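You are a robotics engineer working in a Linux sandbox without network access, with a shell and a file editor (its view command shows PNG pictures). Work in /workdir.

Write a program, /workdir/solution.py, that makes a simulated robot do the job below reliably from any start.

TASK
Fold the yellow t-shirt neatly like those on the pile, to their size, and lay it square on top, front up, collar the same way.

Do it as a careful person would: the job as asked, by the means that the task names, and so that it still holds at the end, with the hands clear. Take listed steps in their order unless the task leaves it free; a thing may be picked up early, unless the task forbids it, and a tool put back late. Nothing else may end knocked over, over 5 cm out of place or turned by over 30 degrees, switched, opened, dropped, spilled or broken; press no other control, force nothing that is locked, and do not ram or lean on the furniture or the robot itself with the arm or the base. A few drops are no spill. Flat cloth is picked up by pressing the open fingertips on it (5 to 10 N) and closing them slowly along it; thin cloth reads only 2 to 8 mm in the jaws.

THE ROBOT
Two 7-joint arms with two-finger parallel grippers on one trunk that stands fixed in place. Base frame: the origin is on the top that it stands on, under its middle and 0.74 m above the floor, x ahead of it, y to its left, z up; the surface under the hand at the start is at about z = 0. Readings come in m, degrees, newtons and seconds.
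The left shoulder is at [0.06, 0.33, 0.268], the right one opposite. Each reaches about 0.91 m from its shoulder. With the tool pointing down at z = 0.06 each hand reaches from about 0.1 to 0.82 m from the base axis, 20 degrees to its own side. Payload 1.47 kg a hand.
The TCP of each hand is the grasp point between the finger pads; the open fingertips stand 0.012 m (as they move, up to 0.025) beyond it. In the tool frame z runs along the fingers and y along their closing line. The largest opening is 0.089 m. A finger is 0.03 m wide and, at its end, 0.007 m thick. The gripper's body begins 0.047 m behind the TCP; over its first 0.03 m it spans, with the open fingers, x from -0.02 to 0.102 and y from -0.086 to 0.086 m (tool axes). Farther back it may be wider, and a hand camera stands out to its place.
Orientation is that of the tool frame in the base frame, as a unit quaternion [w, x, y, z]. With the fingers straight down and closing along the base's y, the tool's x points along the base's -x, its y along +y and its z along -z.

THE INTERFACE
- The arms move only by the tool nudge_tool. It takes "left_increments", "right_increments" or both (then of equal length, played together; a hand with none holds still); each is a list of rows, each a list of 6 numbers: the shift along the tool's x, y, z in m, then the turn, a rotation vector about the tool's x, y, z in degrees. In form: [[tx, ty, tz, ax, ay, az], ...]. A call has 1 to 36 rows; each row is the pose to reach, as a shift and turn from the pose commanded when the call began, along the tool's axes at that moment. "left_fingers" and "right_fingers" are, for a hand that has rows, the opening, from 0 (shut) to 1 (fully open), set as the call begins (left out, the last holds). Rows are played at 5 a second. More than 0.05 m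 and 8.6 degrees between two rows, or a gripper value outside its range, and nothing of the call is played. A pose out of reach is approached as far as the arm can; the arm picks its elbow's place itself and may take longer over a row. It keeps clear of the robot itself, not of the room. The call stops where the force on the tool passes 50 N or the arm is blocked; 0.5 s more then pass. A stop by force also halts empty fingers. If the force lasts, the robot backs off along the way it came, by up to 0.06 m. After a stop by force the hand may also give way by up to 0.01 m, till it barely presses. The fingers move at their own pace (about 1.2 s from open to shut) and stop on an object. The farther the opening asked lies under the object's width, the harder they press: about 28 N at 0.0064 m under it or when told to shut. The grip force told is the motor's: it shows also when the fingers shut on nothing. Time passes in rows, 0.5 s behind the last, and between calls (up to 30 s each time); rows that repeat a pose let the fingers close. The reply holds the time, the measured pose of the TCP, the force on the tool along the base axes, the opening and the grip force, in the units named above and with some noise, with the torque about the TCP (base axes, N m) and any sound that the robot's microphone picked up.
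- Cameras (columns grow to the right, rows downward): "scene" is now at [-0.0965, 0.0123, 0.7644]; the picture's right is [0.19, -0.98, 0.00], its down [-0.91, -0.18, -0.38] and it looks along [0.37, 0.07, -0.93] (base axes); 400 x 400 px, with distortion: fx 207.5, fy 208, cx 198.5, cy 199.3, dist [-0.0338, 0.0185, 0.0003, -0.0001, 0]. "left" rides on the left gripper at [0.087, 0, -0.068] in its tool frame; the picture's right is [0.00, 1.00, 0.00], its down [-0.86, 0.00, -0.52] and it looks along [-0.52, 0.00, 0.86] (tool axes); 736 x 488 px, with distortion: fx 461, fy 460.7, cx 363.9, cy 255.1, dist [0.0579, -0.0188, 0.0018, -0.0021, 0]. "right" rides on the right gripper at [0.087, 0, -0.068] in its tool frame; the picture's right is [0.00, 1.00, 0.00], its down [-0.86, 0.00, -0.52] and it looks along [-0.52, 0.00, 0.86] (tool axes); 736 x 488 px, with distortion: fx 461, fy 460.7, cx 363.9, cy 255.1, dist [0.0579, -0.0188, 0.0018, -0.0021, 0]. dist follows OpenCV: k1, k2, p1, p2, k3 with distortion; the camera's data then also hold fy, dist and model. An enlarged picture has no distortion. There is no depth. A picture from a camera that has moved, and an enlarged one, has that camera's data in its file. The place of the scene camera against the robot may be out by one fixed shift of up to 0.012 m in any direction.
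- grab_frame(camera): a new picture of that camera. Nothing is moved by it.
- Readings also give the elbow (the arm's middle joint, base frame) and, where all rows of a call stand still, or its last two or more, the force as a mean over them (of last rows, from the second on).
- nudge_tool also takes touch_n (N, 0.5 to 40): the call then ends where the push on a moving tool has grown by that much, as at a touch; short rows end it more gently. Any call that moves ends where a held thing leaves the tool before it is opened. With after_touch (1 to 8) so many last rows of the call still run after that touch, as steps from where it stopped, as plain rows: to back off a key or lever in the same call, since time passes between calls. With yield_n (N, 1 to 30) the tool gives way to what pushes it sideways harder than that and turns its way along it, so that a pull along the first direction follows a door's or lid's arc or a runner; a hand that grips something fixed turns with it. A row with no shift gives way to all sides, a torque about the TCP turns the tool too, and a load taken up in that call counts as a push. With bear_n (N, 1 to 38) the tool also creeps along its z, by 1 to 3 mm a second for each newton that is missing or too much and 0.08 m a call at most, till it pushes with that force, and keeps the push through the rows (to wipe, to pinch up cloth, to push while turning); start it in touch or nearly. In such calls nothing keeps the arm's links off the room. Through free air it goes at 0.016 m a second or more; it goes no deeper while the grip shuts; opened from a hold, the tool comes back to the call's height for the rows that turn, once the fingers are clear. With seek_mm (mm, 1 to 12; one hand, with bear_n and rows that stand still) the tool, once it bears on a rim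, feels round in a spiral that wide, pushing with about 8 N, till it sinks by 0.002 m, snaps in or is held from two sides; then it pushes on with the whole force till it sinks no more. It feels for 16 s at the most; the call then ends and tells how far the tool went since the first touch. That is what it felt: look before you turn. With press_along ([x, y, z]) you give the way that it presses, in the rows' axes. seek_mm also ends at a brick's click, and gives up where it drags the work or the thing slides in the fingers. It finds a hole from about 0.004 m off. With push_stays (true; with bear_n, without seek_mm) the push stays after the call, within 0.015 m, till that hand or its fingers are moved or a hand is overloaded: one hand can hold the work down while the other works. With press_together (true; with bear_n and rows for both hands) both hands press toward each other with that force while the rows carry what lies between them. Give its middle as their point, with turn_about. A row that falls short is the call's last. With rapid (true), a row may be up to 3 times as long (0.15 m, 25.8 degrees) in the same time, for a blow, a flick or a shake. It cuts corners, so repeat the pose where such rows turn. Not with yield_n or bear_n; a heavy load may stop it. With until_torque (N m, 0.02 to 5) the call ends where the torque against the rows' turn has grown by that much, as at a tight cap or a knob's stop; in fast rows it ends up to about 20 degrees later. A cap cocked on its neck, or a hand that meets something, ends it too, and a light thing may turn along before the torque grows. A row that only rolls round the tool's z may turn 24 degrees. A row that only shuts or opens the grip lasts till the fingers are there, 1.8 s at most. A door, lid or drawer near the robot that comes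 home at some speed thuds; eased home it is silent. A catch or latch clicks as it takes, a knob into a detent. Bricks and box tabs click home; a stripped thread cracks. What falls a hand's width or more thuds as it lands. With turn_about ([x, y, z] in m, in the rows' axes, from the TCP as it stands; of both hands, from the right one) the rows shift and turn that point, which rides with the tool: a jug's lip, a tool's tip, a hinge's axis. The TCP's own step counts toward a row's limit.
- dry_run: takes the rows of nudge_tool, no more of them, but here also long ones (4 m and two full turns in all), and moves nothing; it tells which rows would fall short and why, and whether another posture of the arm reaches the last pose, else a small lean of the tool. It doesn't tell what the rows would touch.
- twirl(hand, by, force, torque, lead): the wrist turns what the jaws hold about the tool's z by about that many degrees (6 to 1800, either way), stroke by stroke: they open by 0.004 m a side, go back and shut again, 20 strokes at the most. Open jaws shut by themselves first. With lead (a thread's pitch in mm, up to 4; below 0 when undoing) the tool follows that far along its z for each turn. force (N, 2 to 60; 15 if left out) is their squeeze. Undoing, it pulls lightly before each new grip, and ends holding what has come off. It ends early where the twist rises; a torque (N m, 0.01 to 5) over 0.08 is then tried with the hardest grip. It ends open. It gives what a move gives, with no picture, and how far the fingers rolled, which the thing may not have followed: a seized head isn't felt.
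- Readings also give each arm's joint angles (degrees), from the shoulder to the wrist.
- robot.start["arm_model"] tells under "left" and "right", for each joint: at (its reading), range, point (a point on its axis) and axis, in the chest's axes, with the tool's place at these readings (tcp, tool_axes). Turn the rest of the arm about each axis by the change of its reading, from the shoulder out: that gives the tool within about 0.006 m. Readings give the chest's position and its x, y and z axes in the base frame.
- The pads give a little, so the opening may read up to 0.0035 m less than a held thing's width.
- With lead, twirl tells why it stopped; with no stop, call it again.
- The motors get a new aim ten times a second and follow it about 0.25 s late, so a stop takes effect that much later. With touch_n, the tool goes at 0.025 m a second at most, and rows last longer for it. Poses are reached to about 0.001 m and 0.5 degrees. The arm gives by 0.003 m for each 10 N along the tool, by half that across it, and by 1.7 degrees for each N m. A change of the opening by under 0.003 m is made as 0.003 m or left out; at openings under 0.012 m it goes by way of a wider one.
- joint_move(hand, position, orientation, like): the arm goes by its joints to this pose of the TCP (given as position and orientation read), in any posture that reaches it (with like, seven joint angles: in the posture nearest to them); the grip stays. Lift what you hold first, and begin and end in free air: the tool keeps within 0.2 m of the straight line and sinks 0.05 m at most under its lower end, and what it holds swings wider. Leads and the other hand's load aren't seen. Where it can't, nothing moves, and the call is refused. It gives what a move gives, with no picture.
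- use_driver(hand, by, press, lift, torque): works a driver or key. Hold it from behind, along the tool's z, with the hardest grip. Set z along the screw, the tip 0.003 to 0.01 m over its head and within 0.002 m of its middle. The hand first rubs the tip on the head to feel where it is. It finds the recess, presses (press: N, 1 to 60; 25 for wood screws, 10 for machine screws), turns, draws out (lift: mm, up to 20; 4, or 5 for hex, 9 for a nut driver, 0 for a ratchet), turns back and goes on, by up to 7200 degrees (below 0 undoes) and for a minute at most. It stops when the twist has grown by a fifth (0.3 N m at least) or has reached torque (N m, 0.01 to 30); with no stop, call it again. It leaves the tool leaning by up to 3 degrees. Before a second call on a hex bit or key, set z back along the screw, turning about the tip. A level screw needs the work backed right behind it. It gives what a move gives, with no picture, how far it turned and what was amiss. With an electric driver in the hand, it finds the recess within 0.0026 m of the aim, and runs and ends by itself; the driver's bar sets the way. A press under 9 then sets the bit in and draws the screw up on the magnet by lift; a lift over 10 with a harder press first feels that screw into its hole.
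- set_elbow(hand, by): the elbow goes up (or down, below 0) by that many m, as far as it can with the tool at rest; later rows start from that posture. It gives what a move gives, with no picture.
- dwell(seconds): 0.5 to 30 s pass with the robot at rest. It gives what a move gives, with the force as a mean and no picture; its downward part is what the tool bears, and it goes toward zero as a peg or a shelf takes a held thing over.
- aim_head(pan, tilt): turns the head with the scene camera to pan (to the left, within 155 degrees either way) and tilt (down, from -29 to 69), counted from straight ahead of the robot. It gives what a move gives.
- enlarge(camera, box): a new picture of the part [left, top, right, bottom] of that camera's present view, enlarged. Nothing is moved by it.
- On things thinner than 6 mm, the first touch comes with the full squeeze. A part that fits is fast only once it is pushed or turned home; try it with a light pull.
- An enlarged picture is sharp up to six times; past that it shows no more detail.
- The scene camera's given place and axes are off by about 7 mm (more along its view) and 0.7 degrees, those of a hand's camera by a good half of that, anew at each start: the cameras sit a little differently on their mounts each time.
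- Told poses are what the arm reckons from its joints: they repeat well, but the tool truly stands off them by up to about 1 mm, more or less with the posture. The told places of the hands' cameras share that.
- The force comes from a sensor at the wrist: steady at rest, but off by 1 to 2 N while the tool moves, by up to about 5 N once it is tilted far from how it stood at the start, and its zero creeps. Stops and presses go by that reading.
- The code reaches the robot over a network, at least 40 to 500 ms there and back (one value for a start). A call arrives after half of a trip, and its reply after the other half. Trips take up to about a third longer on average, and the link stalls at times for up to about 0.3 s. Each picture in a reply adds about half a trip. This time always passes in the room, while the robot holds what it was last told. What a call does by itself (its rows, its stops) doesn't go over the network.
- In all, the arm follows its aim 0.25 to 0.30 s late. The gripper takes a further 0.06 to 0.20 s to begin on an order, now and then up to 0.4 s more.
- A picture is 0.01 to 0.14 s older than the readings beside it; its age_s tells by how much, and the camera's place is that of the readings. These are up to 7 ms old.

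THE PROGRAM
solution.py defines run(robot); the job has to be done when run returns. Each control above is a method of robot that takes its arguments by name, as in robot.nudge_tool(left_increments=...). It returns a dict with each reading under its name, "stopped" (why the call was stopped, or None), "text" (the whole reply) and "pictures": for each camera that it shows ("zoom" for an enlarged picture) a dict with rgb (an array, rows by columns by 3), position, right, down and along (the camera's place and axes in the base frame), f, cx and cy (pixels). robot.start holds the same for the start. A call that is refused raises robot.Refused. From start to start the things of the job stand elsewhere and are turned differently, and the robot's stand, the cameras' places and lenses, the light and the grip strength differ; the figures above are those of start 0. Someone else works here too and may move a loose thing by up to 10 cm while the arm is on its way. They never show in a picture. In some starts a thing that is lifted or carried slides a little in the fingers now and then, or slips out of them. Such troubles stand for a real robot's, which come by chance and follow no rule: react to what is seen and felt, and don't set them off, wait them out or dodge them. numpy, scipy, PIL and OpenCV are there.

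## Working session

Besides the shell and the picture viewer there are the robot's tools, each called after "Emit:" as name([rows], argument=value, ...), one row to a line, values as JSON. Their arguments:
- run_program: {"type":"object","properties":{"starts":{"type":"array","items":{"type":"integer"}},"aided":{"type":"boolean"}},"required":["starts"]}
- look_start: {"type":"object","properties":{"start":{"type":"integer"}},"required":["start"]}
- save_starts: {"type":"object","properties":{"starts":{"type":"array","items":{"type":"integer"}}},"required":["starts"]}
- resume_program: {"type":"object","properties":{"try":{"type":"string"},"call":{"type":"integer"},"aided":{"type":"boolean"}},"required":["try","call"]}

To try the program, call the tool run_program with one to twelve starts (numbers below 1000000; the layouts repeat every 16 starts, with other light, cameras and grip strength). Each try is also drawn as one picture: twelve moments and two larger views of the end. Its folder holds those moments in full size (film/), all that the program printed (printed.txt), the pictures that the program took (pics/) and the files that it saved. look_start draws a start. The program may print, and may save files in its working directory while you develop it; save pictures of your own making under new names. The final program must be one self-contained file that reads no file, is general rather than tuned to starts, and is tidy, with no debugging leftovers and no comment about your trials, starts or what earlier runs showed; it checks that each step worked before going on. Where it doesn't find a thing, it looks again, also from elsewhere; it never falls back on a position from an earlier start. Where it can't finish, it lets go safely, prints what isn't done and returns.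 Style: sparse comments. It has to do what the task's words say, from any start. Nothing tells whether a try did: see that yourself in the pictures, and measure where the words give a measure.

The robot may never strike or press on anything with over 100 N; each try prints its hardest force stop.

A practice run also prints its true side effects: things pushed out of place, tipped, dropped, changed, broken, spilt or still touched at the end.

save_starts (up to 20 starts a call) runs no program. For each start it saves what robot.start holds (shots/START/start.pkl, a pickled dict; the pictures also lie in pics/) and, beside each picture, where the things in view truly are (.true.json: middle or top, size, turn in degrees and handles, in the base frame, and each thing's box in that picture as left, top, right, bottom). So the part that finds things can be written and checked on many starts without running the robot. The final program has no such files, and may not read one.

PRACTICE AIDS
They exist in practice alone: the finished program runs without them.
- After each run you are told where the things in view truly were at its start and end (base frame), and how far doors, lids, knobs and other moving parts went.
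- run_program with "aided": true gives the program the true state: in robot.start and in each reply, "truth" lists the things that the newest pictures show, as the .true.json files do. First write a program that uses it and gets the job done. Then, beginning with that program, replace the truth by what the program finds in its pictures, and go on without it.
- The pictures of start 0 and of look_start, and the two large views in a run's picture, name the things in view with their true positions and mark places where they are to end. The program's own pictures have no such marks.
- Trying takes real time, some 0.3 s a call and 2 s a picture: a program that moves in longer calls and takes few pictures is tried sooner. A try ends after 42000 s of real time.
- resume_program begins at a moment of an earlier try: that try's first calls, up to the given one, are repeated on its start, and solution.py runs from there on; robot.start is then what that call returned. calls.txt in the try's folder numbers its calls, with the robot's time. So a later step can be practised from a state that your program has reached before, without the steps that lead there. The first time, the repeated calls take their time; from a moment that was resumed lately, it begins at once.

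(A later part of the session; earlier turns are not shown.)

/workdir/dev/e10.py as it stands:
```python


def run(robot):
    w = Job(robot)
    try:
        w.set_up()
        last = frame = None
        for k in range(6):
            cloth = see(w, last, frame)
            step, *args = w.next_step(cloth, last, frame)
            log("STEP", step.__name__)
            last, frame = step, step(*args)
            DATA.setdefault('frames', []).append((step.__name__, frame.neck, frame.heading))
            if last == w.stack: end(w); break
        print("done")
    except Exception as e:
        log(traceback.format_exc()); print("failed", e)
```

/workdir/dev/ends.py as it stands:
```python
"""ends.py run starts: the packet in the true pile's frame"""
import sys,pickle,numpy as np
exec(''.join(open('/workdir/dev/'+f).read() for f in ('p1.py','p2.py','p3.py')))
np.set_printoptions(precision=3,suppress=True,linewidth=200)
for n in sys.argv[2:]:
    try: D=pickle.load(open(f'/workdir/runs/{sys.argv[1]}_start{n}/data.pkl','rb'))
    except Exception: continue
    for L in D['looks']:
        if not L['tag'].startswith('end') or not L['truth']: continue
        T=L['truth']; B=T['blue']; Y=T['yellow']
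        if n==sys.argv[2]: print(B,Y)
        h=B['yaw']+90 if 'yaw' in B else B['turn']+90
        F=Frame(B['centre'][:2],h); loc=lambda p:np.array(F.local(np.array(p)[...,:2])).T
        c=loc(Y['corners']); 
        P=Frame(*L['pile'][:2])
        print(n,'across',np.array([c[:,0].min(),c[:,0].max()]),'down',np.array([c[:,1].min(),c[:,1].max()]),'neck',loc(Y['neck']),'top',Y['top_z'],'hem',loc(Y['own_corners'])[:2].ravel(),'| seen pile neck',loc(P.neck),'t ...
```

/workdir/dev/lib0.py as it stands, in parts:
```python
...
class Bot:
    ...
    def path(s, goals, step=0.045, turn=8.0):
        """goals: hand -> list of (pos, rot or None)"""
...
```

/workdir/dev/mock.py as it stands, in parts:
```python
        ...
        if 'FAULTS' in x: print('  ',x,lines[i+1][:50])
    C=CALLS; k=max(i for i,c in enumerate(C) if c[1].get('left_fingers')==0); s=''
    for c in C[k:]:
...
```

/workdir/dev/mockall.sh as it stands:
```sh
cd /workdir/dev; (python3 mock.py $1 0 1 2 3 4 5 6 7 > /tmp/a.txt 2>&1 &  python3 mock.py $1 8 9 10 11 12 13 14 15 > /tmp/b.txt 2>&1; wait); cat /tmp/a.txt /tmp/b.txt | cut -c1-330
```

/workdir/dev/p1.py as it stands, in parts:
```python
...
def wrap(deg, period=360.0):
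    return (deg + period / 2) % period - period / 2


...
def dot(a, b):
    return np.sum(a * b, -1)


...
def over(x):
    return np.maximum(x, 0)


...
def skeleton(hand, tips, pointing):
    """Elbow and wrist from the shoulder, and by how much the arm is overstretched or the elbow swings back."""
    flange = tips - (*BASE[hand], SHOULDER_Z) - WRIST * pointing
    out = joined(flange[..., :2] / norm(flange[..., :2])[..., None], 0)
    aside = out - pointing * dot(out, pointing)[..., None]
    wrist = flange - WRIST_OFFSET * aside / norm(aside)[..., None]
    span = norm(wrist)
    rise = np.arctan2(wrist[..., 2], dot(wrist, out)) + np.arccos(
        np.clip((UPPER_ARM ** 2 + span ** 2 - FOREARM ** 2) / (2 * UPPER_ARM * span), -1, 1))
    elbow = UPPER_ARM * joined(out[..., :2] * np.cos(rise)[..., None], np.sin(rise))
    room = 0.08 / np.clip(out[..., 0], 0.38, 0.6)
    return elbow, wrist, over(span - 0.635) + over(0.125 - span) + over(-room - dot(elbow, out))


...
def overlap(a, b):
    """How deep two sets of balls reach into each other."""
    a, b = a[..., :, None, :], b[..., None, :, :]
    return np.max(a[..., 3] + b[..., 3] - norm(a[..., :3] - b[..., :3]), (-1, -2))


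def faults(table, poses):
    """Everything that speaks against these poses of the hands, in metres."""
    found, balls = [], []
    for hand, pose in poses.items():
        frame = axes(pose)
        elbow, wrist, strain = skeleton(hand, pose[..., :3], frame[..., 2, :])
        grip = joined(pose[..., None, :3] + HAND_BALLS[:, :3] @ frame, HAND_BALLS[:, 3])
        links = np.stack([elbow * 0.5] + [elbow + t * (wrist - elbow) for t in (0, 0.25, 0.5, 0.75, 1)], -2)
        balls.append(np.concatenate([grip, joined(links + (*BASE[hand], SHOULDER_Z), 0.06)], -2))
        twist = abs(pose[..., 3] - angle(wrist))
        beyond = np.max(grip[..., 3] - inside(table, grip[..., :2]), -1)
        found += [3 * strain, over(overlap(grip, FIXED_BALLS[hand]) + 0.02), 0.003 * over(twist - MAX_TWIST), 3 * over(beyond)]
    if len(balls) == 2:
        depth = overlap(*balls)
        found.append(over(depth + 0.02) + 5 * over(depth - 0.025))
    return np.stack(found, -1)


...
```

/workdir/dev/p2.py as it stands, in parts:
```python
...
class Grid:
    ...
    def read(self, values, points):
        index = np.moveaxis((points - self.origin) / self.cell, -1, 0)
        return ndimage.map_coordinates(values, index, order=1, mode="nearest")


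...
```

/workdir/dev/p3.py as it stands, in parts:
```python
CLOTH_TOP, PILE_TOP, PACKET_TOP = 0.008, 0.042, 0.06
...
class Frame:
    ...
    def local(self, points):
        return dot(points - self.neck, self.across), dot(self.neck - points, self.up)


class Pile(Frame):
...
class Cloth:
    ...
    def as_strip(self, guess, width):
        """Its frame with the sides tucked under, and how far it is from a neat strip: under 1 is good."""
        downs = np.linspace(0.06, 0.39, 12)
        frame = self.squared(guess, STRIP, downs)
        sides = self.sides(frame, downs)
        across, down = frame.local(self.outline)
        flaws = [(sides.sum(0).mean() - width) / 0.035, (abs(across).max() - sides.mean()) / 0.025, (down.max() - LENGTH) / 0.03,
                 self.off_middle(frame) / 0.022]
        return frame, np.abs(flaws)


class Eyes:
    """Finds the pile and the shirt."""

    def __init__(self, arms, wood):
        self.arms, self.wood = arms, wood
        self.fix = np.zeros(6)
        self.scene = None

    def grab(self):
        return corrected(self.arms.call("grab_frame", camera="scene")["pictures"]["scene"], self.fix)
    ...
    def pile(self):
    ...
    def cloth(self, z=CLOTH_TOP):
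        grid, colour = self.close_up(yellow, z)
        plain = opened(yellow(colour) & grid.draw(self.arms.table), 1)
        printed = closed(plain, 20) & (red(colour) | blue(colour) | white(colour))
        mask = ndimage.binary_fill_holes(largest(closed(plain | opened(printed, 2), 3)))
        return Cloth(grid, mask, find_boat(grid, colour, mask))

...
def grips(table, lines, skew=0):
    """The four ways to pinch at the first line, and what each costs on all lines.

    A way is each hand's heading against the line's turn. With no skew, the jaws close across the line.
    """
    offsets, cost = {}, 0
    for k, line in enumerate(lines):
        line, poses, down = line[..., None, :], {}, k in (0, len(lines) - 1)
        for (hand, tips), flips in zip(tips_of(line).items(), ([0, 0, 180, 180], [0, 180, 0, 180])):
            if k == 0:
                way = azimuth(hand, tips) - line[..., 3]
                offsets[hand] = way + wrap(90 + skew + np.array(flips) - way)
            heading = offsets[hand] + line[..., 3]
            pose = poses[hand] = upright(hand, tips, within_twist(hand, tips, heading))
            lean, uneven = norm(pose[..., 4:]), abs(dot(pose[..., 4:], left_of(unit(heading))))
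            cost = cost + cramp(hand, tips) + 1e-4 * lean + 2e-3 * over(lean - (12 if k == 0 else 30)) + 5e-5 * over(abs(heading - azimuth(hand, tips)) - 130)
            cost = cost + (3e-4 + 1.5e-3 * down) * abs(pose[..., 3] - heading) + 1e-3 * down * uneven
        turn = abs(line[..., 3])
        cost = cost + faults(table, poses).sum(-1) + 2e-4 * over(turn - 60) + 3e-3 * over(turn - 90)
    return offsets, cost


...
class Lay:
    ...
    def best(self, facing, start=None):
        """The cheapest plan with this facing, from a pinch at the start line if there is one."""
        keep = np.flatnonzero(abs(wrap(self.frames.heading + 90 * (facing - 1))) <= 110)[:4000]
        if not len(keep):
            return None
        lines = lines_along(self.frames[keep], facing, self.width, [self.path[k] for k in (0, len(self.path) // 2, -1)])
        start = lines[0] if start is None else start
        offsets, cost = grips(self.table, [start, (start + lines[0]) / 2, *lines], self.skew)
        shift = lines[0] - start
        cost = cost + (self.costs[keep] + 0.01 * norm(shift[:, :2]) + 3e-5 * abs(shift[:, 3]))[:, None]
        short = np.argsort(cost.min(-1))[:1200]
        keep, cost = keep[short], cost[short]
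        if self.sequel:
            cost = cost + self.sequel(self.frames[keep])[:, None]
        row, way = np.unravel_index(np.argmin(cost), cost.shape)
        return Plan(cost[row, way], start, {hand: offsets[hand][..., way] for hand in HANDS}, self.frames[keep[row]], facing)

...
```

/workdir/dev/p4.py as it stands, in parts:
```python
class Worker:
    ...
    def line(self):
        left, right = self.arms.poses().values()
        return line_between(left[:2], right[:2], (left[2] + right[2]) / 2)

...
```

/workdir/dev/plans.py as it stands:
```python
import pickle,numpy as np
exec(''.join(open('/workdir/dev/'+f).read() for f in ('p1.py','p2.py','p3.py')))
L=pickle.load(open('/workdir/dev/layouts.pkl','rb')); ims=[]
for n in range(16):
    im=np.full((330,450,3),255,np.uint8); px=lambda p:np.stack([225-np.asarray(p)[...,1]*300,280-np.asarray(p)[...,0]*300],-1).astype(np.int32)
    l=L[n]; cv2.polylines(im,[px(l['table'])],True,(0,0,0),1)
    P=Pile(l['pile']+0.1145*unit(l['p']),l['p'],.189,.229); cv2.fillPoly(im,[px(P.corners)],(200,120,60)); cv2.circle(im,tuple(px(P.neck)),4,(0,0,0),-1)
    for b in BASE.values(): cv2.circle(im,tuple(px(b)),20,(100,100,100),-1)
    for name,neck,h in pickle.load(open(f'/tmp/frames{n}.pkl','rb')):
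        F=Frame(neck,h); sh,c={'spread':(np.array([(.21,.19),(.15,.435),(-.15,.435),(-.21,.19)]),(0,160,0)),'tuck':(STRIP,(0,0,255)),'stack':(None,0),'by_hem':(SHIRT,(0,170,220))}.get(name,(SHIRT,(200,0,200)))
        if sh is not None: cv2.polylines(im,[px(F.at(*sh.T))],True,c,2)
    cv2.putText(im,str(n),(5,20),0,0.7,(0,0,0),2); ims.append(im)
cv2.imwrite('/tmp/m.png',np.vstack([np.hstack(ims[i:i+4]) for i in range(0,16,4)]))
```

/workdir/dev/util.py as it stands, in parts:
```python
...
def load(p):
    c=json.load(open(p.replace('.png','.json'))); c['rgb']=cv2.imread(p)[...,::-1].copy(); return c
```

View /tmp/m.png

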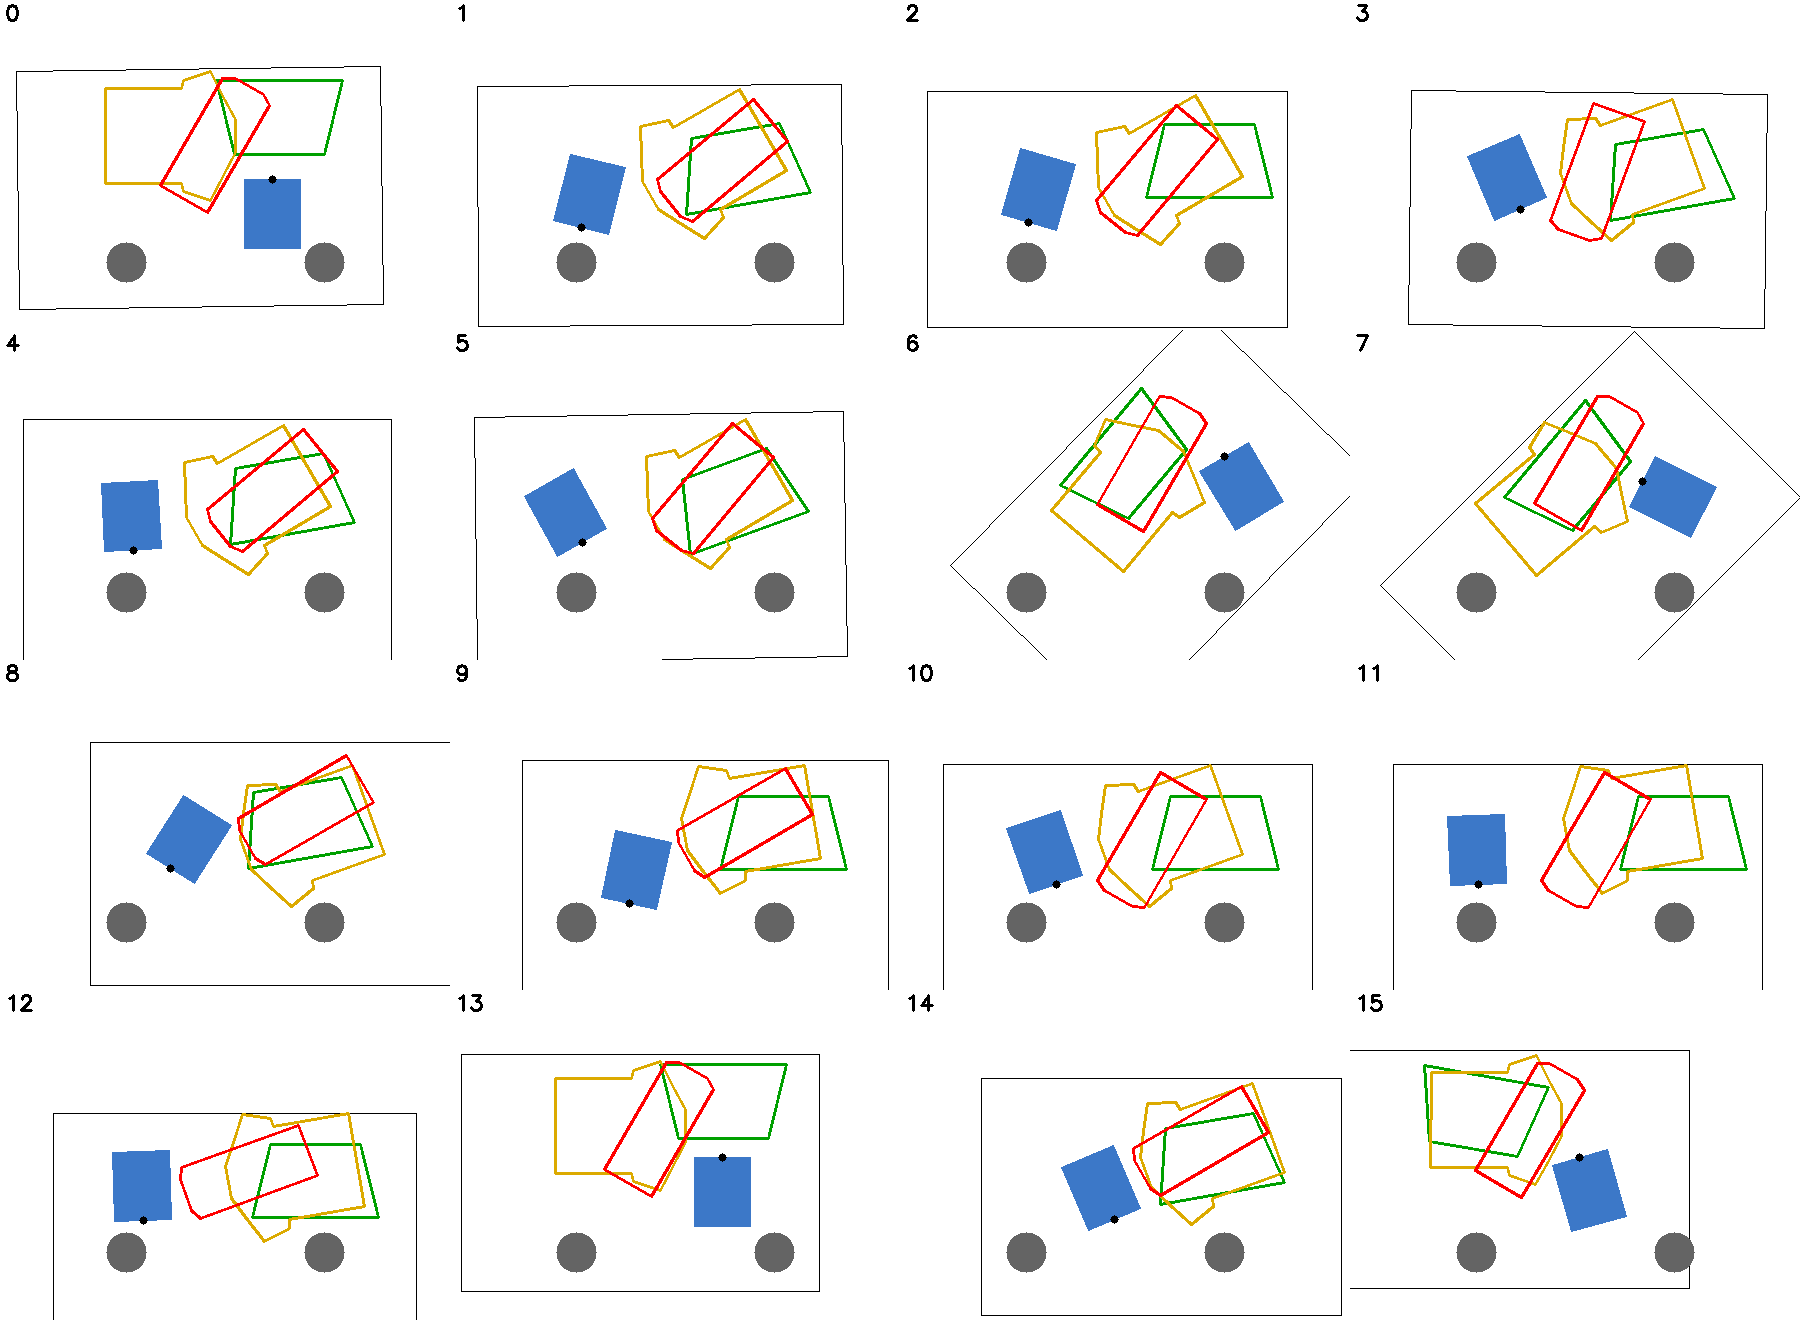

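```bash
cd /workdir; python3 dev/hng.py 014 7 6 1 11; python3 dev/ends.py 014 7 6 | tail -2; python3 dev/rect.py 014 "7,6,1,11:end" -w 400; awk '/STEP tuck/,/STEP stack/' /tmp/mock9.txt | cut -c1-90 | tail -32
```

```text
7 hem [ 0.06 -0.05] t 15  | z0.01 out -5 -7 back 0 0 yaw 0 0 | z0.29 out -6 -8 back -2 3 yaw 1 0 | z0.29 out -6 -8 back -2 3 yaw 1 0 | z0.06 out -9 -11 back 0 29 yaw 1 1
6 hem [ 0.066 -0.074] t 14  | z0.00 out -2 -3 back 0 0 yaw 1 0 | z0.29 out -15 0 back 0 0 yaw 0 0 | z0.29 out -15 0 back 0 0 yaw 0 0 | z0.06 out -10 0 back 0 3 yaw 1 1
1 hem [ 0.044 -0.034] t 24  | z0.00 out 0 0 back 0 0 yaw 1 0 | z0.29 out 0 0 back 0 0 yaw 12 0 | z0.30 out 0 -1 back 0 10 yaw 22 0 | z0.30 out 0 -6 back 0 22 yaw 22 0 | z0.30 out -1 -12 back 0 24 yaw 21 0 | z0.30 out -1 -12 back 0 24 yaw 22 0 | z0.22 out -4 -12 back 8 21 yaw 20 0 | z0.06 out 0 -1 back 25 26 yaw 5 1
11 hem [ 0.065 -0.044] t 26  | z0.01 out 0 0 back 0 0 yaw 0 1 | z0.29 out 0 0 back 0 0 yaw 3 0 | z0.30 out 0 1 back 0 8 yaw 8 1 | z0.30 out 0 1 back 0 20 yaw 6 1 | z0.30 out 0 -4 back 0 26 yaw 4 1 | z0.30 out 0 -7 back 0 26 yaw 2 1 | z0.30 out 0 -7 back 0 27 yaw 2 1 | z0.06 out 0 0 back 11 12 yaw 1 1
7 across [-0.104  0.104] down [-0.099  0.116] neck [ 0.003 -0.098] top 0.085 hem [ 0.06  -0.063 -0.05  -0.064] | seen pile neck [ 0.    -0.114] turn 1.2 [0.189 0.228]
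6 across [-0.11   0.097] down [-0.082  0.109] neck [-0.011 -0.095] top 0.085 hem [ 0.066 -0.064 -0.074 -0.088] | seen pile neck [-0.003 -0.113] turn 0.5 [0.191 0.227]
   l 0.281 -0.081 0.122 h-80 l(0,0) F[0.0, 0.0, 0.0] w0.0888 g0 q[61, -20, 0, 120, 0, 80, 
   r 0.400 -0.330 0.330 h-80 l(0,0) F[0.0, 0.0, 0.0] w0.0888 g0 q[0, -20, 0, 120, 0, 80, 8
#33 joint_move right t=79.9 real=50 
   l 0.281 -0.081 0.122 h-80 l(0,0) F[0.0, 0.0, 0.0] w0.0888 g0 q[61, -20, 0, 120, 0, 80, 
   r 0.347 -0.447 0.183 h100 l(0,0) F[0.0, 0.0, 0.0] w0.0888 g0 q[-22, -20, 0, 120, 0, 80,
#34 {'left_fingers': 0.45, 'right_fingers': 0.45} rows=4 t=81.4 real=50 
   l 0.281 -0.081 0.012 h-80 l(0,0) F[0.0, 0.0, 0.0] w0.0888 g0 q[0, 0, 0, 0, 0, 0, -18] s
   r 0.347 -0.447 0.012 h100 l(0,0) F[0.0, 0.0, 0.0] w0.0888 g0 q[0, 0, 0, 0, 0, 0, -122] 
#35 {} rows=17 t=85.5 real=50 
   l 0.226 -0.111 0.346 h-60 l(0,0) F[0.0, 0.0, 0.0] w0.0888 g0 q[0, 0, 0, 0, 0, 0, 9] sw0
   r 0.412 -0.433 0.346 h120 l(0,0) F[0.0, 0.0, 0.0] w0.0888 g0 q[0, 0, 0, 0, 0, 0, -136] 
#36 {} rows=1 t=86.4 real=50 
   l 0.224 -0.107 0.346 h-60 l(0,0) F[0.0, 0.0, 0.0] w0.0888 g0 q[0, 0, 0, 0, 0, 0, 9] sw0
   r 0.415 -0.437 0.346 h120 l(0,0) F[0.0, 0.0, 0.0] w0.0888 g0 q[0, 0, 0, 0, 0, 0, -136] 
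TAUT from 0.372 to 0.382 pull 0.0
   FAULTS [0.   0.   0.   0.   0.   0.   0.   0.01 0.  ] {'l': [0.41, -0.0, 0.15, -60.0, -
#37 {} rows=22 t=91.5 real=50 
   l 0.245 -0.095 0.014 h-60 l(-0,0) F[0.0, 0.0, 0.0] w0.0888 g0 q[0, 0, 0, 0, 0, 0, 6] sw
   r 0.435 -0.425 0.014 h120 l(19,0) F[0.0, 0.0, 0.0] w0.0888 g0 q[0, 0, 0, 0, 0, 0, -133]
#38 {} rows=1 t=92.4 real=50 
   l 0.210 -0.115 0.020 h-60 l(0,0) F[0.0, 0.0, 0.0] w0.0888 g0 q[0, 0, 0, 0, 0, 0, 11] sw
   r 0.401 -0.445 0.020 h120 l(19,0) F[0.0, 0.0, 0.0] w0.0888 g0 q[0, 0, 0, 0, 0, 0, -137]
#39 {} rows=4 t=93.9 real=50 
   l 0.210 -0.115 0.150 h-60 l(-0,-0) F[0.0, 0.0, 0.0] w0.0888 g0 q[0, 0, 0, 0, 0, 0, 11] 
   r 0.357 -0.446 0.150 h120 l(12,0) F[0.0, 0.0, 0.0] w0.0888 g0 q[0, 0, 0, 0, 0, 0, -141]
#40 joint_move left t=97.4 real=50 
   l 0.400 0.330 0.330 h-60 l(0,0) F[0.0, 0.0, 0.0] w0.0888 g0 q[0, -20, 0, 120, 0, 80, -5
   r 0.357 -0.446 0.150 h120 l(12,0) F[0.0, 0.0, 0.0] w0.0888 g0 q[0, 0, 0, 0, 0, 0, -141]
#41 joint_move right t=100.9 real=50 
   l 0.400 0.330 0.330 h-60 l(0,0) F[0.0, 0.0, 0.0] w0.0888 g0 q[0, -20, 0, 120, 0, 80, -5
   r 0.400 -0.330 0.330 h90 l(0,0) F[0.0, 0.0, 0.0] w0.0888 g0 q[0, -20, 0, 120, 0, 80, -9
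STEP stack
```

View /tmp/m.png

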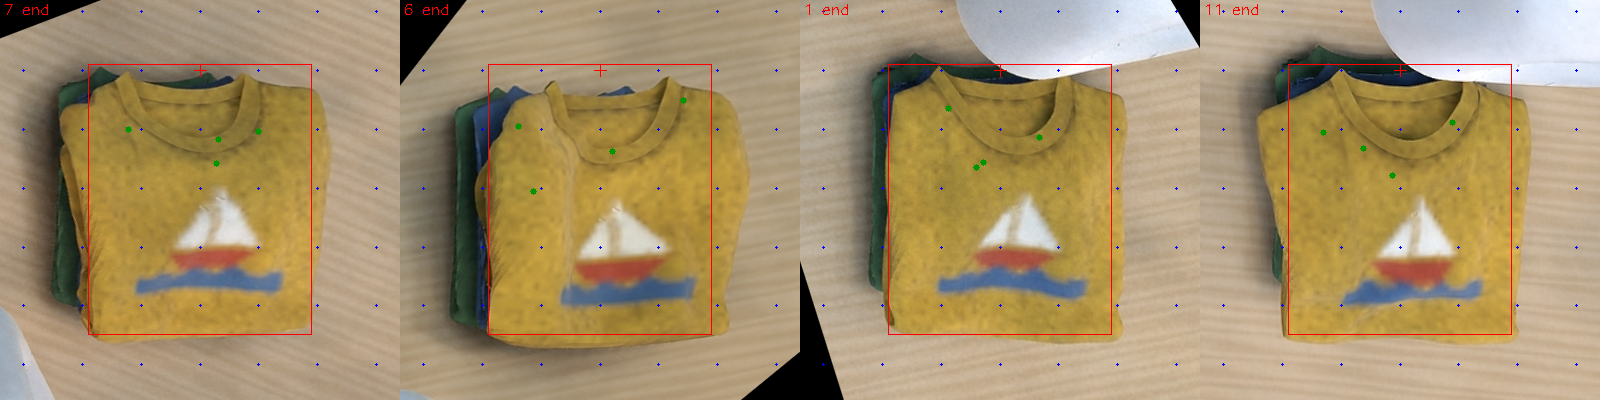

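```bash
cd /workdir/dev; cat > sub.py <<'E'
def sub(f,a,b,n=1):
    s=open('/workdir/dev/'+f).read(); assert s.count(a)>=1,(f,a); open('/workdir/dev/'+f,'w').write(s.replace(a,b) if n==0 else s.replace(a,b,n))
E
python3 - <<'E'
from sub import sub
sub('p1.py','''    room = 0.08 / np.clip(out[..., 0], 0.38, 0.6)
    return elbow, wrist, over(span - 0.635) + over(0.125 - span) + over(-room - dot(elbow, out))''','''    return elbow, wrist, over(span - 0.635) + over(0.125 - span) + over(-0.135 - dot(elbow, out))''')
sub('p1.py','def faults(table, poses):\n    """Everything that speaks against these poses of the hands, in metres."""','def faults(table, poses, slack=0):\n    """Everything that speaks against these poses of the hands, in metres. The slack is room that they can still make between them."""')
sub('p1.py','depth = overlap(*balls)','depth = overlap(*balls) - slack')
sub('p3.py','faults(table, poses).sum(-1) + 2e-4','faults(table, poses, over(0.165 - line[..., 4])).sum(-1) + 2e-4')
sub('p3.py','(3e-4 + 1.5e-3 * down)','(5e-4 + 1.5e-3 * down)')
sub('p3.py','[self.path[k] for k in (0, len(self.path) // 2, -1)]','[self.path[k] for k in (0, 2, -1)]')
E
sed -i 's/^    C=CALLS; k=max/    worst=max((norm(a.pose(h)[4:]),h,i) for i,c in enumerate(CALLS) for a in [Arms(r,None)] if not setattr(a,"state",c[2]) for h in HANDS); print("   WORST lean %.0f %s %d"%worst)\n    C=CALLS; k=max/' mock.py
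time bash mockall.sh e10.py > /tmp/mock.txt; python3 plans.py; grep -E "sim|LEANS|FAULTS|Trace|Error|stack|WORST" /tmp/mock.txt | cut -c1-250
```

```text
0 sim 122 cpu 35
   STEP stack   PLAN cost 0.322 [  0.44    0.037   0.    -29.835   0.138] {'left': 90, 'right': -89} [ 0.128 -0.158] 180.0 -1.0 crowd 0.000 cpu 0.0
   WORST lean 42 right 52
   LEANS |z0.02 o 0 0 b 0 0 y 0 0|z0.31 o -6 -6 b 0 -3 y 0 0|z0.14 o -7 -6 b 0 -22 y 0 0|z0.06 o -7 -6 b 0 -33 y -4 3|z0.06 o -7 -6 b 0 -33 y -4 3
1 sim 126 cpu 27
   STEP stack   PLAN cost 0.590 [  0.404  -0.166   0.    -50.197   0.138] {'left': 89, 'right': -90} [0.375 0.262] 346.0 1.0 crowd 0.000 cpu 0.0
      FAULTS [0.    0.    0.    0.    0.    0.013 0.    0.    0.   ] {'l': [0.18, 0.38, 0.26, 76.0, -34.66, 1.15], 'r': [0.15, 0.25, 0.26, -84.62, -27.26, 5.28]} #49 {} rows=9 t=115.1 real=62 
   WORST lean 30 left 54
   LEANS |z0.02 o 0 0 b 0 0 y 0 0|z0.31 o -7 -6 b 0 -2 y 0 4|z0.31 o -6 -6 b -5 0 y 0 16|z0.31 o -7 -6 b -15 0 y 0 18|z0.31 o -7 -6 b -23 0 y 0 18|z0.31 o -7 -6 b -28 0 y 0 17|z0.24 o -7 0 b -28 -21 y 0 16|z0.06 o -7 -6 b -8 -6 y 0 0|z0.06 o -7 -6 b 
2 sim 127 cpu 33
   STEP stack   PLAN cost 0.520 [  0.373  -0.111   0.    -40.034   0.138] {'left': 89, 'right': -90} [0.39  0.264] 344.0 1.0 crowd 0.000 cpu 0.0
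      FAULTS [0.    0.    0.    0.    0.    0.009 0.    0.    0.   ] {'l': [0.2, 0.39, 0.26, 74.0, -30.17, 0.87], 'r': [0.16, 0.26, 0.26, -85.87, -16.11, 6.37]} #50 {} rows=9 t=116.4 real=95 
   WORST lean 25 left 55
   LEANS |z0.02 o 0 0 b 0 0 y 0 0|z0.31 o -6 -6 b -3 -1 y 0 9|z0.31 o -6 -6 b -8 -1 y 0 16|z0.31 o -7 -6 b -18 0 y 0 17|z0.31 o -7 -7 b -24 0 y 0 18|z0.24 o -7 -3 b -24 -10 y 0 17|z0.06 o -7 -7 b -6 1 y 0 0|z0.06 o -7 -7 b -6 1 y 0 0
3 sim 124 cpu 27
   STEP stack   PLAN cost 0.259 [  0.404  -0.166   0.    -50.197   0.138] {'left': 90, 'right': -90} [0.426 0.263] 23.0 1.0 crowd 0.000 cpu 0.0
   WORST lean 34 left 50
   LEANS |z0.02 o 0 0 b 0 0 y 0 0|z0.31 o -7 -7 b -3 0 y 0 0|z0.31 o -6 -7 b -32 0 y 0 0|z0.22 o -6 -6 b -26 0 y 0 0|z0.06 o -7 -6 b -9 0 y 0 0|z0.06 o -7 -6 b -9 0 y 0 0
4 sim 125 cpu 56
   STEP stack   PLAN cost 0.469 [  0.404  -0.166   0.    -50.197   0.138] {'left': 89, 'right': -90} [0.404 0.317] 3.0 1.0 crowd 0.000 cpu 0.0
   WORST lean 28 left 56
   LEANS |z0.02 o 0 0 b 0 0 y 0 0|z0.31 o -6 -6 b -1 0 y 0 3|z0.31 o -7 -6 b -9 0 y 0 3|z0.31 o -7 -6 b -20 0 y 0 0|z0.31 o -6 -7 b -27 0 y 0 0|z0.06 o -7 -6 b -8 0 y 0 0|z0.06 o -7 -6 b -8 0 y 0 0
5 sim 124 cpu 30
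   STEP stack   PLAN cost 0.404 [  0.424  -0.166   0.    -50.197   0.138] {'left': 90, 'right': -89} [0.405 0.409] 29.0 1.0 crowd 0.000 cpu 0.0
   WORST lean 31 left 51
   LEANS |z0.02 o 0 0 b 0 0 y 0 0|z0.31 o -6 -6 b -3 0 y 0 0|z0.31 o -7 -6 b -12 0 y 0 0|z0.31 o -7 -6 b -24 0 y 0 0|z0.31 o -6 -6 b -30 0 y 0 0|z0.06 o -7 -7 b -9 13 y 0 0|z0.06 o -7 -7 b -9 13 y 0 0
6 sim 119 cpu 32
   STEP stack   PLAN cost 0.074 [  0.478  -0.084   0.    -29.835   0.138] {'left': -90, 'right': -90} [ 0.334 -0.436] 211.0 -1.0 crowd 0.000 cpu 0.0
   WORST lean 35 left 20
   LEANS |z0.02 o -12 -9 b 0 0 y 0 0|z0.31 o -17 -7 b 14 -6 y 0 0|z0.06 o -10 -10 b -2 1 y 0 0|z0.06 o -10 -10 b -2 1 y 0 0
7 sim 122 cpu 21
   STEP stack   PLAN cost 0.167 [  0.481  -0.043   0.    -29.835   0.138] {'left': -90, 'right': -90} [ 0.335 -0.409] 243.0 -1.0 crowd 0.000 cpu 0.0
   WORST lean 27 left 22
   LEANS |z0.02 o -10 -11 b 0 0 y 0 0|z0.31 o -7 -7 b -16 11 y 0 0|z0.06 o -7 -7 b -16 10 y 0 0|z0.06 o -7 -7 b -16 10 y 0 0
8 sim 123 cpu 27
   STEP stack   PLAN cost 0.129 [  0.437  -0.279   0.    -60.147   0.138] {'left': 89, 'right': -89} [0.413 0.072] 328.0 1.0 crowd 0.000 cpu 0.0
   WORST lean 44 left 28
   LEANS |z0.02 o 6 -5 b 1 0 y -13 0|z0.31 o -8 -6 b 5 -7 y -13 0|z0.31 o -6 -5 b 0 -9 y -13 6|z0.31 o -6 -6 b -1 -2 y -13 21|z0.31 o -5 -5 b -8 -2 y -13 27|z0.06 o -6 -6 b -2 0 y -13 3|z0.06 o -6 -6 b -2 0 y -13 3
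9 sim 131 cpu 26
   STEP stack   PLAN cost 0.441 [  0.41   -0.29    0.    -69.921   0.138] {'left': 90, 'right': -90} [0.323 0.11 ] 348.0 1.0 crowd 0.000 cpu 0.0
   WORST lean 45 left 31
   LEANS |z0.02 o 8 -7 b 1 0 y -9 0|z0.31 o -8 -5 b 6 -27 y -9 1|z0.31 o -7 -1 b 1 -30 y -9 10|z0.31 o -6 0 b -2 -22 y -9 17|z0.31 o -1 -5 b -35 -3 y -9 18|z0.24 o -1 -6 b -34 -2 y -9 17|z0.06 o -6 -6 b -1 0 y -9 0|z0.06 o -6 -6 b -1 0 y -9 0
10 sim 130 cpu 25
   STEP stack   PLAN cost 0.494 [  0.352  -0.111   0.    -40.034   0.138] {'left': 90, 'right': -90} [0.38  0.297] 19.0 1.0 crowd 0.000 cpu 0.0
      FAULTS [0.    0.016 0.    0.    0.    0.    0.    0.    0.   ] {'l': [0.15, 0.29, 0.26, 109.0, -44.57, -21.48], 'r': [0.2, 0.16, 0.26, -71.0, -2.28, 6.62]} #50 {} rows=12 t=118.6 real=77 
   WORST lean 41 left 55
   LEANS |z0.02 o 0 0 b 0 0 y 0 0|z0.31 o -7 -7 b -6 -4 y 0 0|z0.31 o -7 -7 b -27 -1 y 0 0|z0.31 o -6 -7 b -40 -1 y 0 0|z0.24 o -6 -6 b -40 0 y 0 0|z0.06 o -7 -6 b -12 0 y 0 0|z0.06 o -7 -6 b -12 0 y 0 0
11 sim 130 cpu 31
   STEP stack   PLAN cost 0.558 [  0.357  -0.079   0.    -60.147   0.138] {'left': 89, 'right': 90} [0.392 0.329] 2.0 1.0 crowd 0.000 cpu 0.0
      FAULTS [0.    0.    0.    0.    0.    0.    0.    0.    0.013] {'l': [0.41, 0.36, 0.26, 90.74, -25.5, -31.16]} #57 {} rows=8 t=126.1 real=108 
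   WORST lean 30 left 65
   LEANS |z0.02 o -11 -11 b 0 0 y 0 0|z0.31 o -7 -7 b -16 11 y 0 0|z0.31 o -7 -7 b -19 7 y 0 0|z0.31 o -7 -7 b -23 4 y 0 0|z0.31 o -6 -6 b -28 3 y 0 0|z0.06 o -7 -7 b -17 10 y 0 0|z0.06 o -7 -7 b -17 10 y 0 0
12 sim 133 cpu 59
      FAULTS [0.    0.    0.    0.    0.    0.    0.022 0.    0.   ] {'l': [0.39, 0.04, 0.28, -180.0, 0.0, 0.0], 'r': [0.42, -0.33, 0.24, -175.43, 0.12, 3.41]} #1 {} rows=2 t=1.1 real=108 
   STEP stack   PLAN cost 0.636 [  0.33   -0.09    0.    -69.921   0.138] {'left': 90, 'right': 89} [0.372 0.28 ] 2.0 1.0 crowd 0.000 cpu 0.0
      FAULTS [0.    0.017 0.    0.    0.    0.    0.    0.    0.   ] {'l': [0.15, 0.34, 0.26, 96.17, -47.29, -12.09], 'r': [0.16, 0.2, 0.26, 91.45, -0.37, 6.99]} #54 {} rows=18 t=124.2 real=167 
   WORST lean 37 left 59
   LEANS |z0.02 o -11 -10 b 0 0 y 4 0|z0.31 o -8 -7 b -19 5 y 3 0|z0.31 o -8 -7 b -20 4 y 3 0|z0.31 o -8 -6 b -26 2 y 4 0|z0.31 o -9 -6 b -35 2 y 4 0|z0.06 o -8 -7 b -19 5 y 3 0|z0.06 o -8 -7 b -19 5 y 3 0
13 sim 121 cpu 28
   STEP stack   PLAN cost 0.197 [  0.46    0.057   0.    -29.835   0.138] {'left': 90, 'right': -90} [ 0.17  -0.158] 180.0 -1.0 crowd 0.000 cpu 0.0
   WORST lean 34 left 5
   LEANS |z0.02 o 0 0 b 0 0 y 0 0|z0.31 o -6 -6 b 0 0 y 0 0|z0.14 o -6 -6 b 0 -14 y 0 0|z0.06 o -6 -6 b 0 -22 y 0 0|z0.06 o -6 -6 b 0 -22 y 0 0
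14 sim 133 cpu 34
      FAULTS [0.026 0.    0.    0.    0.    0.    0.    0.    0.   ] {'l': [0.57, -0.4, 0.02, -70.0, 32.81, -48.27], 'r': [0.35, -0.48, 0.02, -70.0, -0.14, 0.01]} #25 {} rows=8 t=61.1 real=217 
   STEP stack   PLAN cost 0.156 [  0.437  -0.239   0.    -60.147   0.138] {'left': 90, 'right': -89} [0.357 0.115] 23.0 1.0 crowd 0.000 cpu 0.0
   WORST lean 58 left 28
   LEANS |z0.02 o 0 0 b 0 0 y 0 0|z0.31 o -6 -6 b 0 -11 y 0 0|z0.31 o -6 -6 b 0 -8 y 0 0|z0.31 o 3 -6 b -29 0 y -15 0|z0.24 o 4 -6 b -25 0 y -14 0|z0.17 o -3 -6 b -17 0 y -5 0|z0.06 o -6 -6 b 0 0 y 0 0|z0.06 o -6 -6 b 0 0 y 0 0
15 sim 121 cpu 32
   STEP stack   PLAN cost 0.168 [  0.505   0.101   0.    -59.785   0.138] {'left': 89, 'right': 90} [ 0.176 -0.073] 196.0 -1.0 crowd 0.000 cpu 0.0
   WORST lean 24 right 23
   LEANS |z0.02 o -12 -9 b 0 0 y 0 0|z0.31 o -7 -7 b -12 13 y 0 1|z0.17 o -8 -7 b 11 -13 y -3 -1|z0.06 o -9 -9 b 4 -11 y -17 0|z0.06 o -9 -9 b 4 -11 y -17 0
real	4m22.004s
user	8m9.489s
sys	0m22.974s
```

View /tmp/m.png

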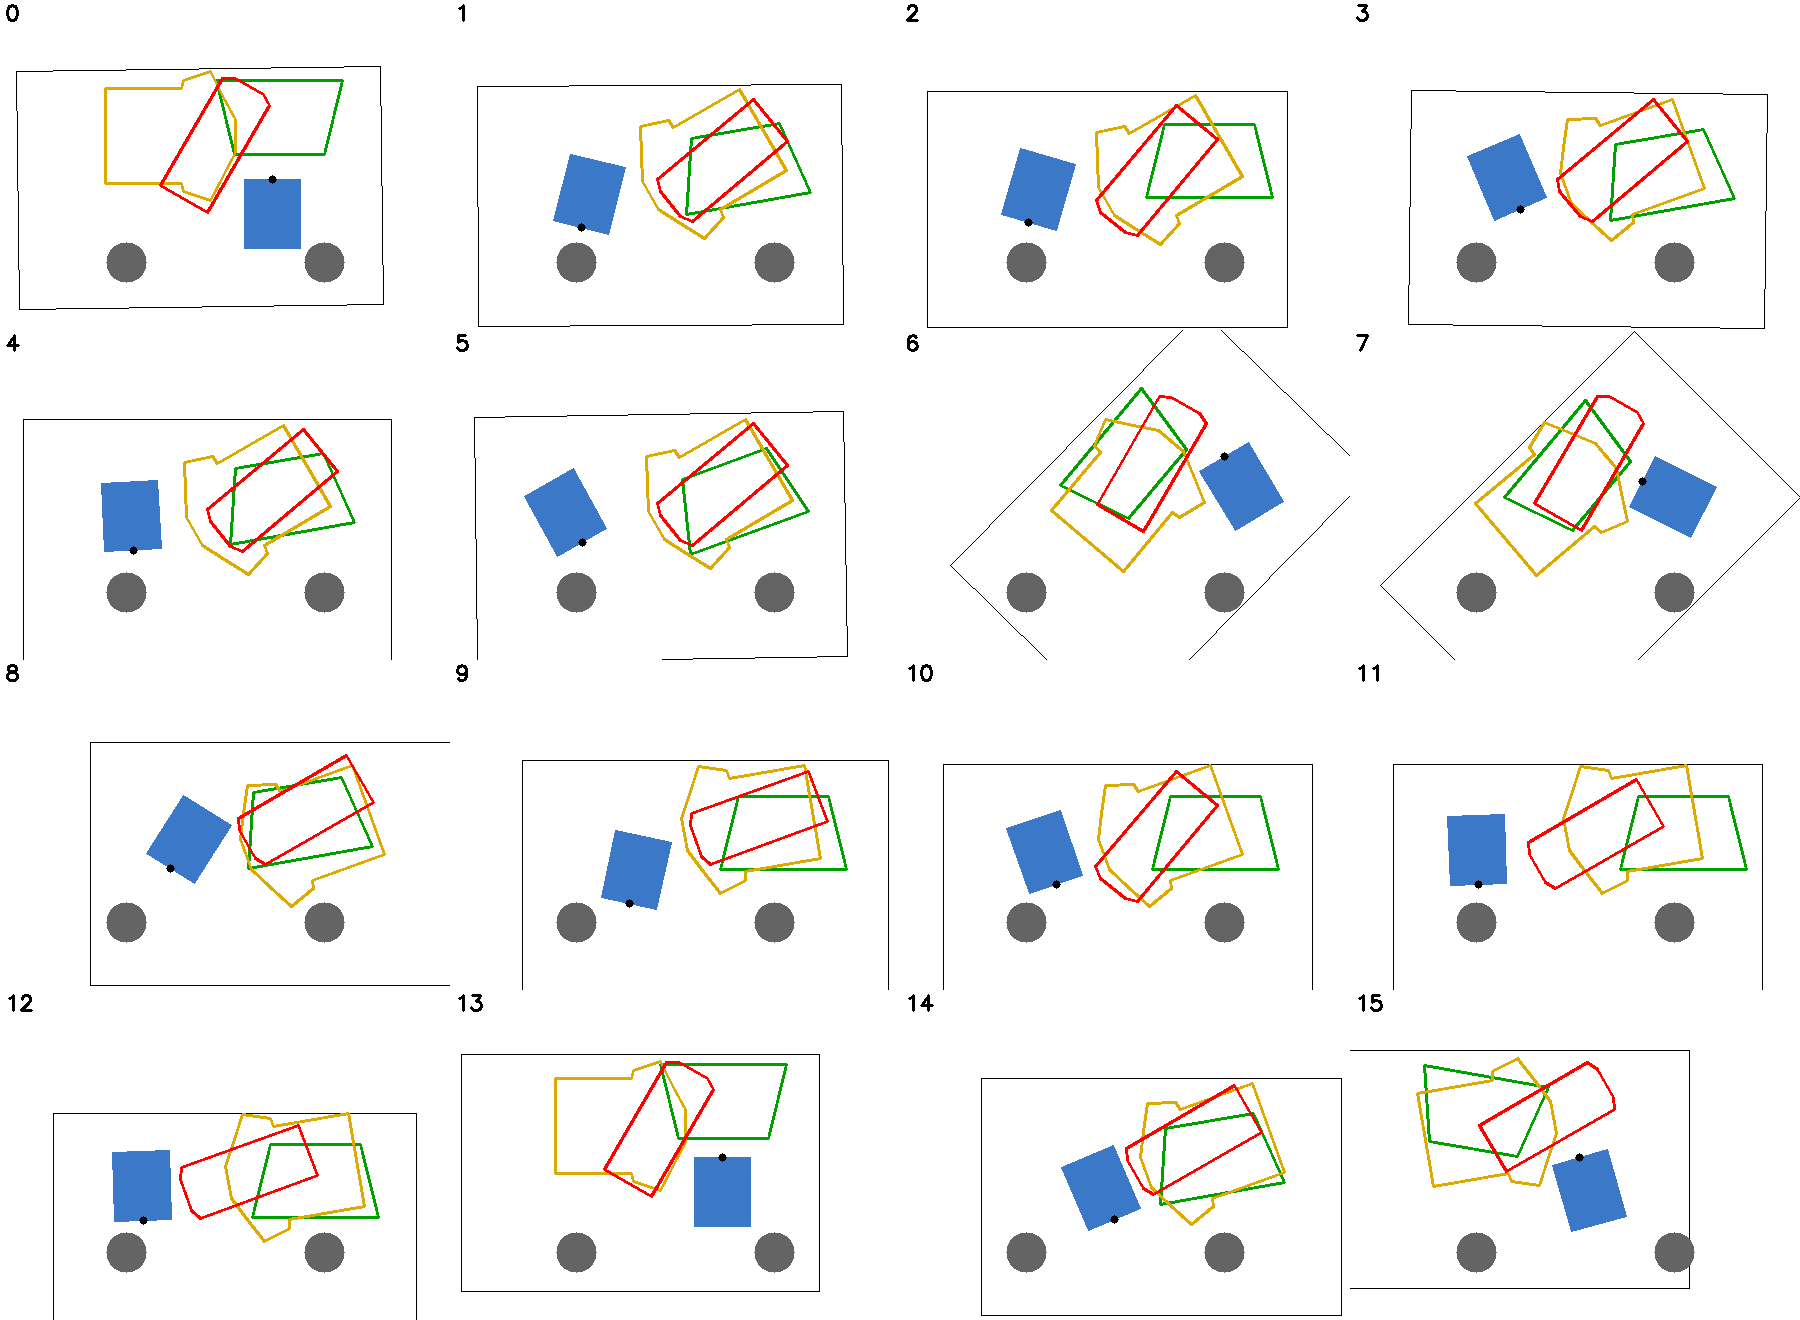

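```bash
cd /workdir/dev; python3 - <<'E'
from sub import sub
sub('p3.py','''        return frame, np.abs(flaws)

''','''        return frame, np.abs(flaws)

    def as_packet(self, pile):
        """How far it is from lying neatly on the pile: under 1 is good."""
        sides = self.sides(pile, np.linspace(0.05, 0.19, 8))
        across, down = pile.local(self.outline)
        bulges = np.array([across.max(), -across.min()]) - np.median(sides, 1)
        flaws = [(sides - pile.width / 2) / 0.028, bulges / 0.02, down.min() / 0.028, (down.max() - pile.length) / 0.028,
                 wrap(self.boat.heading - pile.heading) / 20 if self.boat else 9]
        return np.array([np.max(np.abs(flaw)) for flaw in flaws])

''')
E
cat > pk.py <<'E'
"""pk.py run starts: as_packet on the end pictures"""
import sys,pickle,numpy as np
exec(''.join(open('/workdir/dev/'+f).read() for f in ('p1.py','p2.py','p3.py')))
np.set_printoptions(precision=2,suppress=True,linewidth=200)
class A: pass
for n in sys.argv[2:]:
    try: D=pickle.load(open(f'/workdir/runs/{sys.argv[1]}_start{n}/data.pkl','rb'))
    except Exception: continue
    for L in D['looks']:
        if not L['tag'].startswith('end'): continue
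        a=A(); a.table=L['table']; e=Eyes(a,L['wood']); e.scene=L['scene']; e.zoom=lambda p:L['picture']
        P=Pile(*L['pile']); c=e.cloth(PACKET_TOP); ac,dn=P.local(c.outline)
        print(n,c.as_packet(P),'across %.3f %.3f down %.3f %.3f'%(ac.min(),ac.max(),dn.min(),dn.max()),(1000*c.sides(P,np.linspace(0.05,0.19,5))).astype(int).tolist())
E
python3 pk.py 015 0 3 5 6 9 10 12 13 14 15; python3 pk.py 014 0 1 3 6 7 8 9 10 11 12 13 15
```

```text
0 [0.41 0.54 0.35 0.26 0.08] across -0.096 0.098 down 0.010 0.235 [[98, 96, 89, 86, 83], [96, 97, 94, 92, 87]]
3 [0.46 0.25 0.08 0.57 0.17] across -0.092 0.095 down -0.002 0.245 [[86, 95, 92, 88, 87], [91, 93, 91, 88, 82]]
5 [0.68 0.14 0.29 0.54 0.46] across -0.099 0.084 down -0.008 0.243 [[81, 83, 83, 78, 77], [99, 99, 96, 91, 85]]
6 [0.37 0.19 0.3  0.18 0.27] across -0.100 0.090 down 0.008 0.233 [[85, 85, 88, 89, 89], [90, 96, 95, 95, 95]]
9 [0.37 0.3  0.07 0.23 0.19] across -0.095 0.105 down 0.002 0.234 [[103, 103, 98, 99, 94], [95, 90, 88, 87, 84]]
10 [0.71 0.43 0.17 0.39 0.01] across -0.110 0.085 down -0.005 0.239 [[83, 85, 82, 78, 75], [109, 108, 101, 95, 85]]
12 [1.12 0.69 0.07 0.16 0.3 ] across -0.125 0.118 down 0.002 0.232 [[113, 115, 105, 92, 83], [115, 126, 112, 99, 92]]
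13 [0.45 0.25 0.46 0.59 0.4 ] across -0.095 0.087 down 0.013 0.244 [[88, 88, 83, 83, 82], [95, 95, 92, 89, 86]]
14 [0.9  0.6  0.02 0.37 0.07] across -0.120 0.103 down -0.001 0.239 [[96, 103, 100, 98, 95], [117, 118, 108, 100, 92]]
15 [0.48 0.34 0.54 0.4  0.  ] across -0.099 0.086 down 0.015 0.239 [[82, 85, 86, 84, 81], [99, 95, 91, 92, 89]]
0 [1.09 0.4  0.95 0.86 0.39] across -0.124 0.101 down 0.027 0.252 [[99, 99, 99, 99, 97], [99, 125, 121, 111, 107]]
1 [0.52 0.14 0.09 0.12 0.53] across -0.108 0.101 down -0.003 0.231 [[93, 98, 96, 100, 99], [109, 103, 105, 106, 104]]
3 [1.11 0.85 0.27 0.3  0.68] across -0.127 0.107 down -0.008 0.238 [[107, 107, 101, 97, 94], [122, 123, 109, 99, 96]]
6 [1.16 0.52 0.22 0.31 0.04] across -0.127 0.107 down 0.006 0.236 [[82, 100, 105, 94, 94], [118, 128, 123, 115, 106]]
7 [0.9  0.52 0.05 0.11 0.16] across -0.110 0.121 down 0.002 0.231 [[118, 118, 111, 103, 106], [107, 109, 105, 102, 95]]
8 [0.84 0.28 0.15 0.06 0.3 ] across -0.110 0.118 down -0.004 0.230 [[115, 118, 112, 106, 105], [111, 109, 105, 101, 100]]
9 [0.95 0.39 0.17 0.28 0.26] across -0.121 0.121 down -0.005 0.236 [[120, 121, 113, 106, 107], [121, 117, 114, 112, 106]]
10 [1.47 1.05 0.16 0.02 0.23] across -0.135 0.099 down -0.004 0.228 [[88, 99, 100, 95, 98], [111, 133, 119, 112, 110]]
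11 [0.99 0.71 0.02 0.18 0.14] across -0.111 0.121 down 0.000 0.232 [[122, 117, 108, 101, 101], [111, 110, 106, 103, 100]]
12 [0.85 0.55 0.11 0.07 0.53] across -0.107 0.117 down -0.003 0.230 [[118, 113, 104, 100, 96], [107, 106, 104, 102, 100]]
13 [0.84 0.36 0.43 0.62 0.21] across -0.112 0.117 down 0.012 0.246 [[109, 114, 118, 108, 100], [109, 113, 108, 101, 99]]
15 [1.45 0.57 0.48 0.73 0.53] across -0.123 0.135 down 0.013 0.248 [[96, 127, 136, 128, 107], [124, 117, 118, 115, 115]]
```

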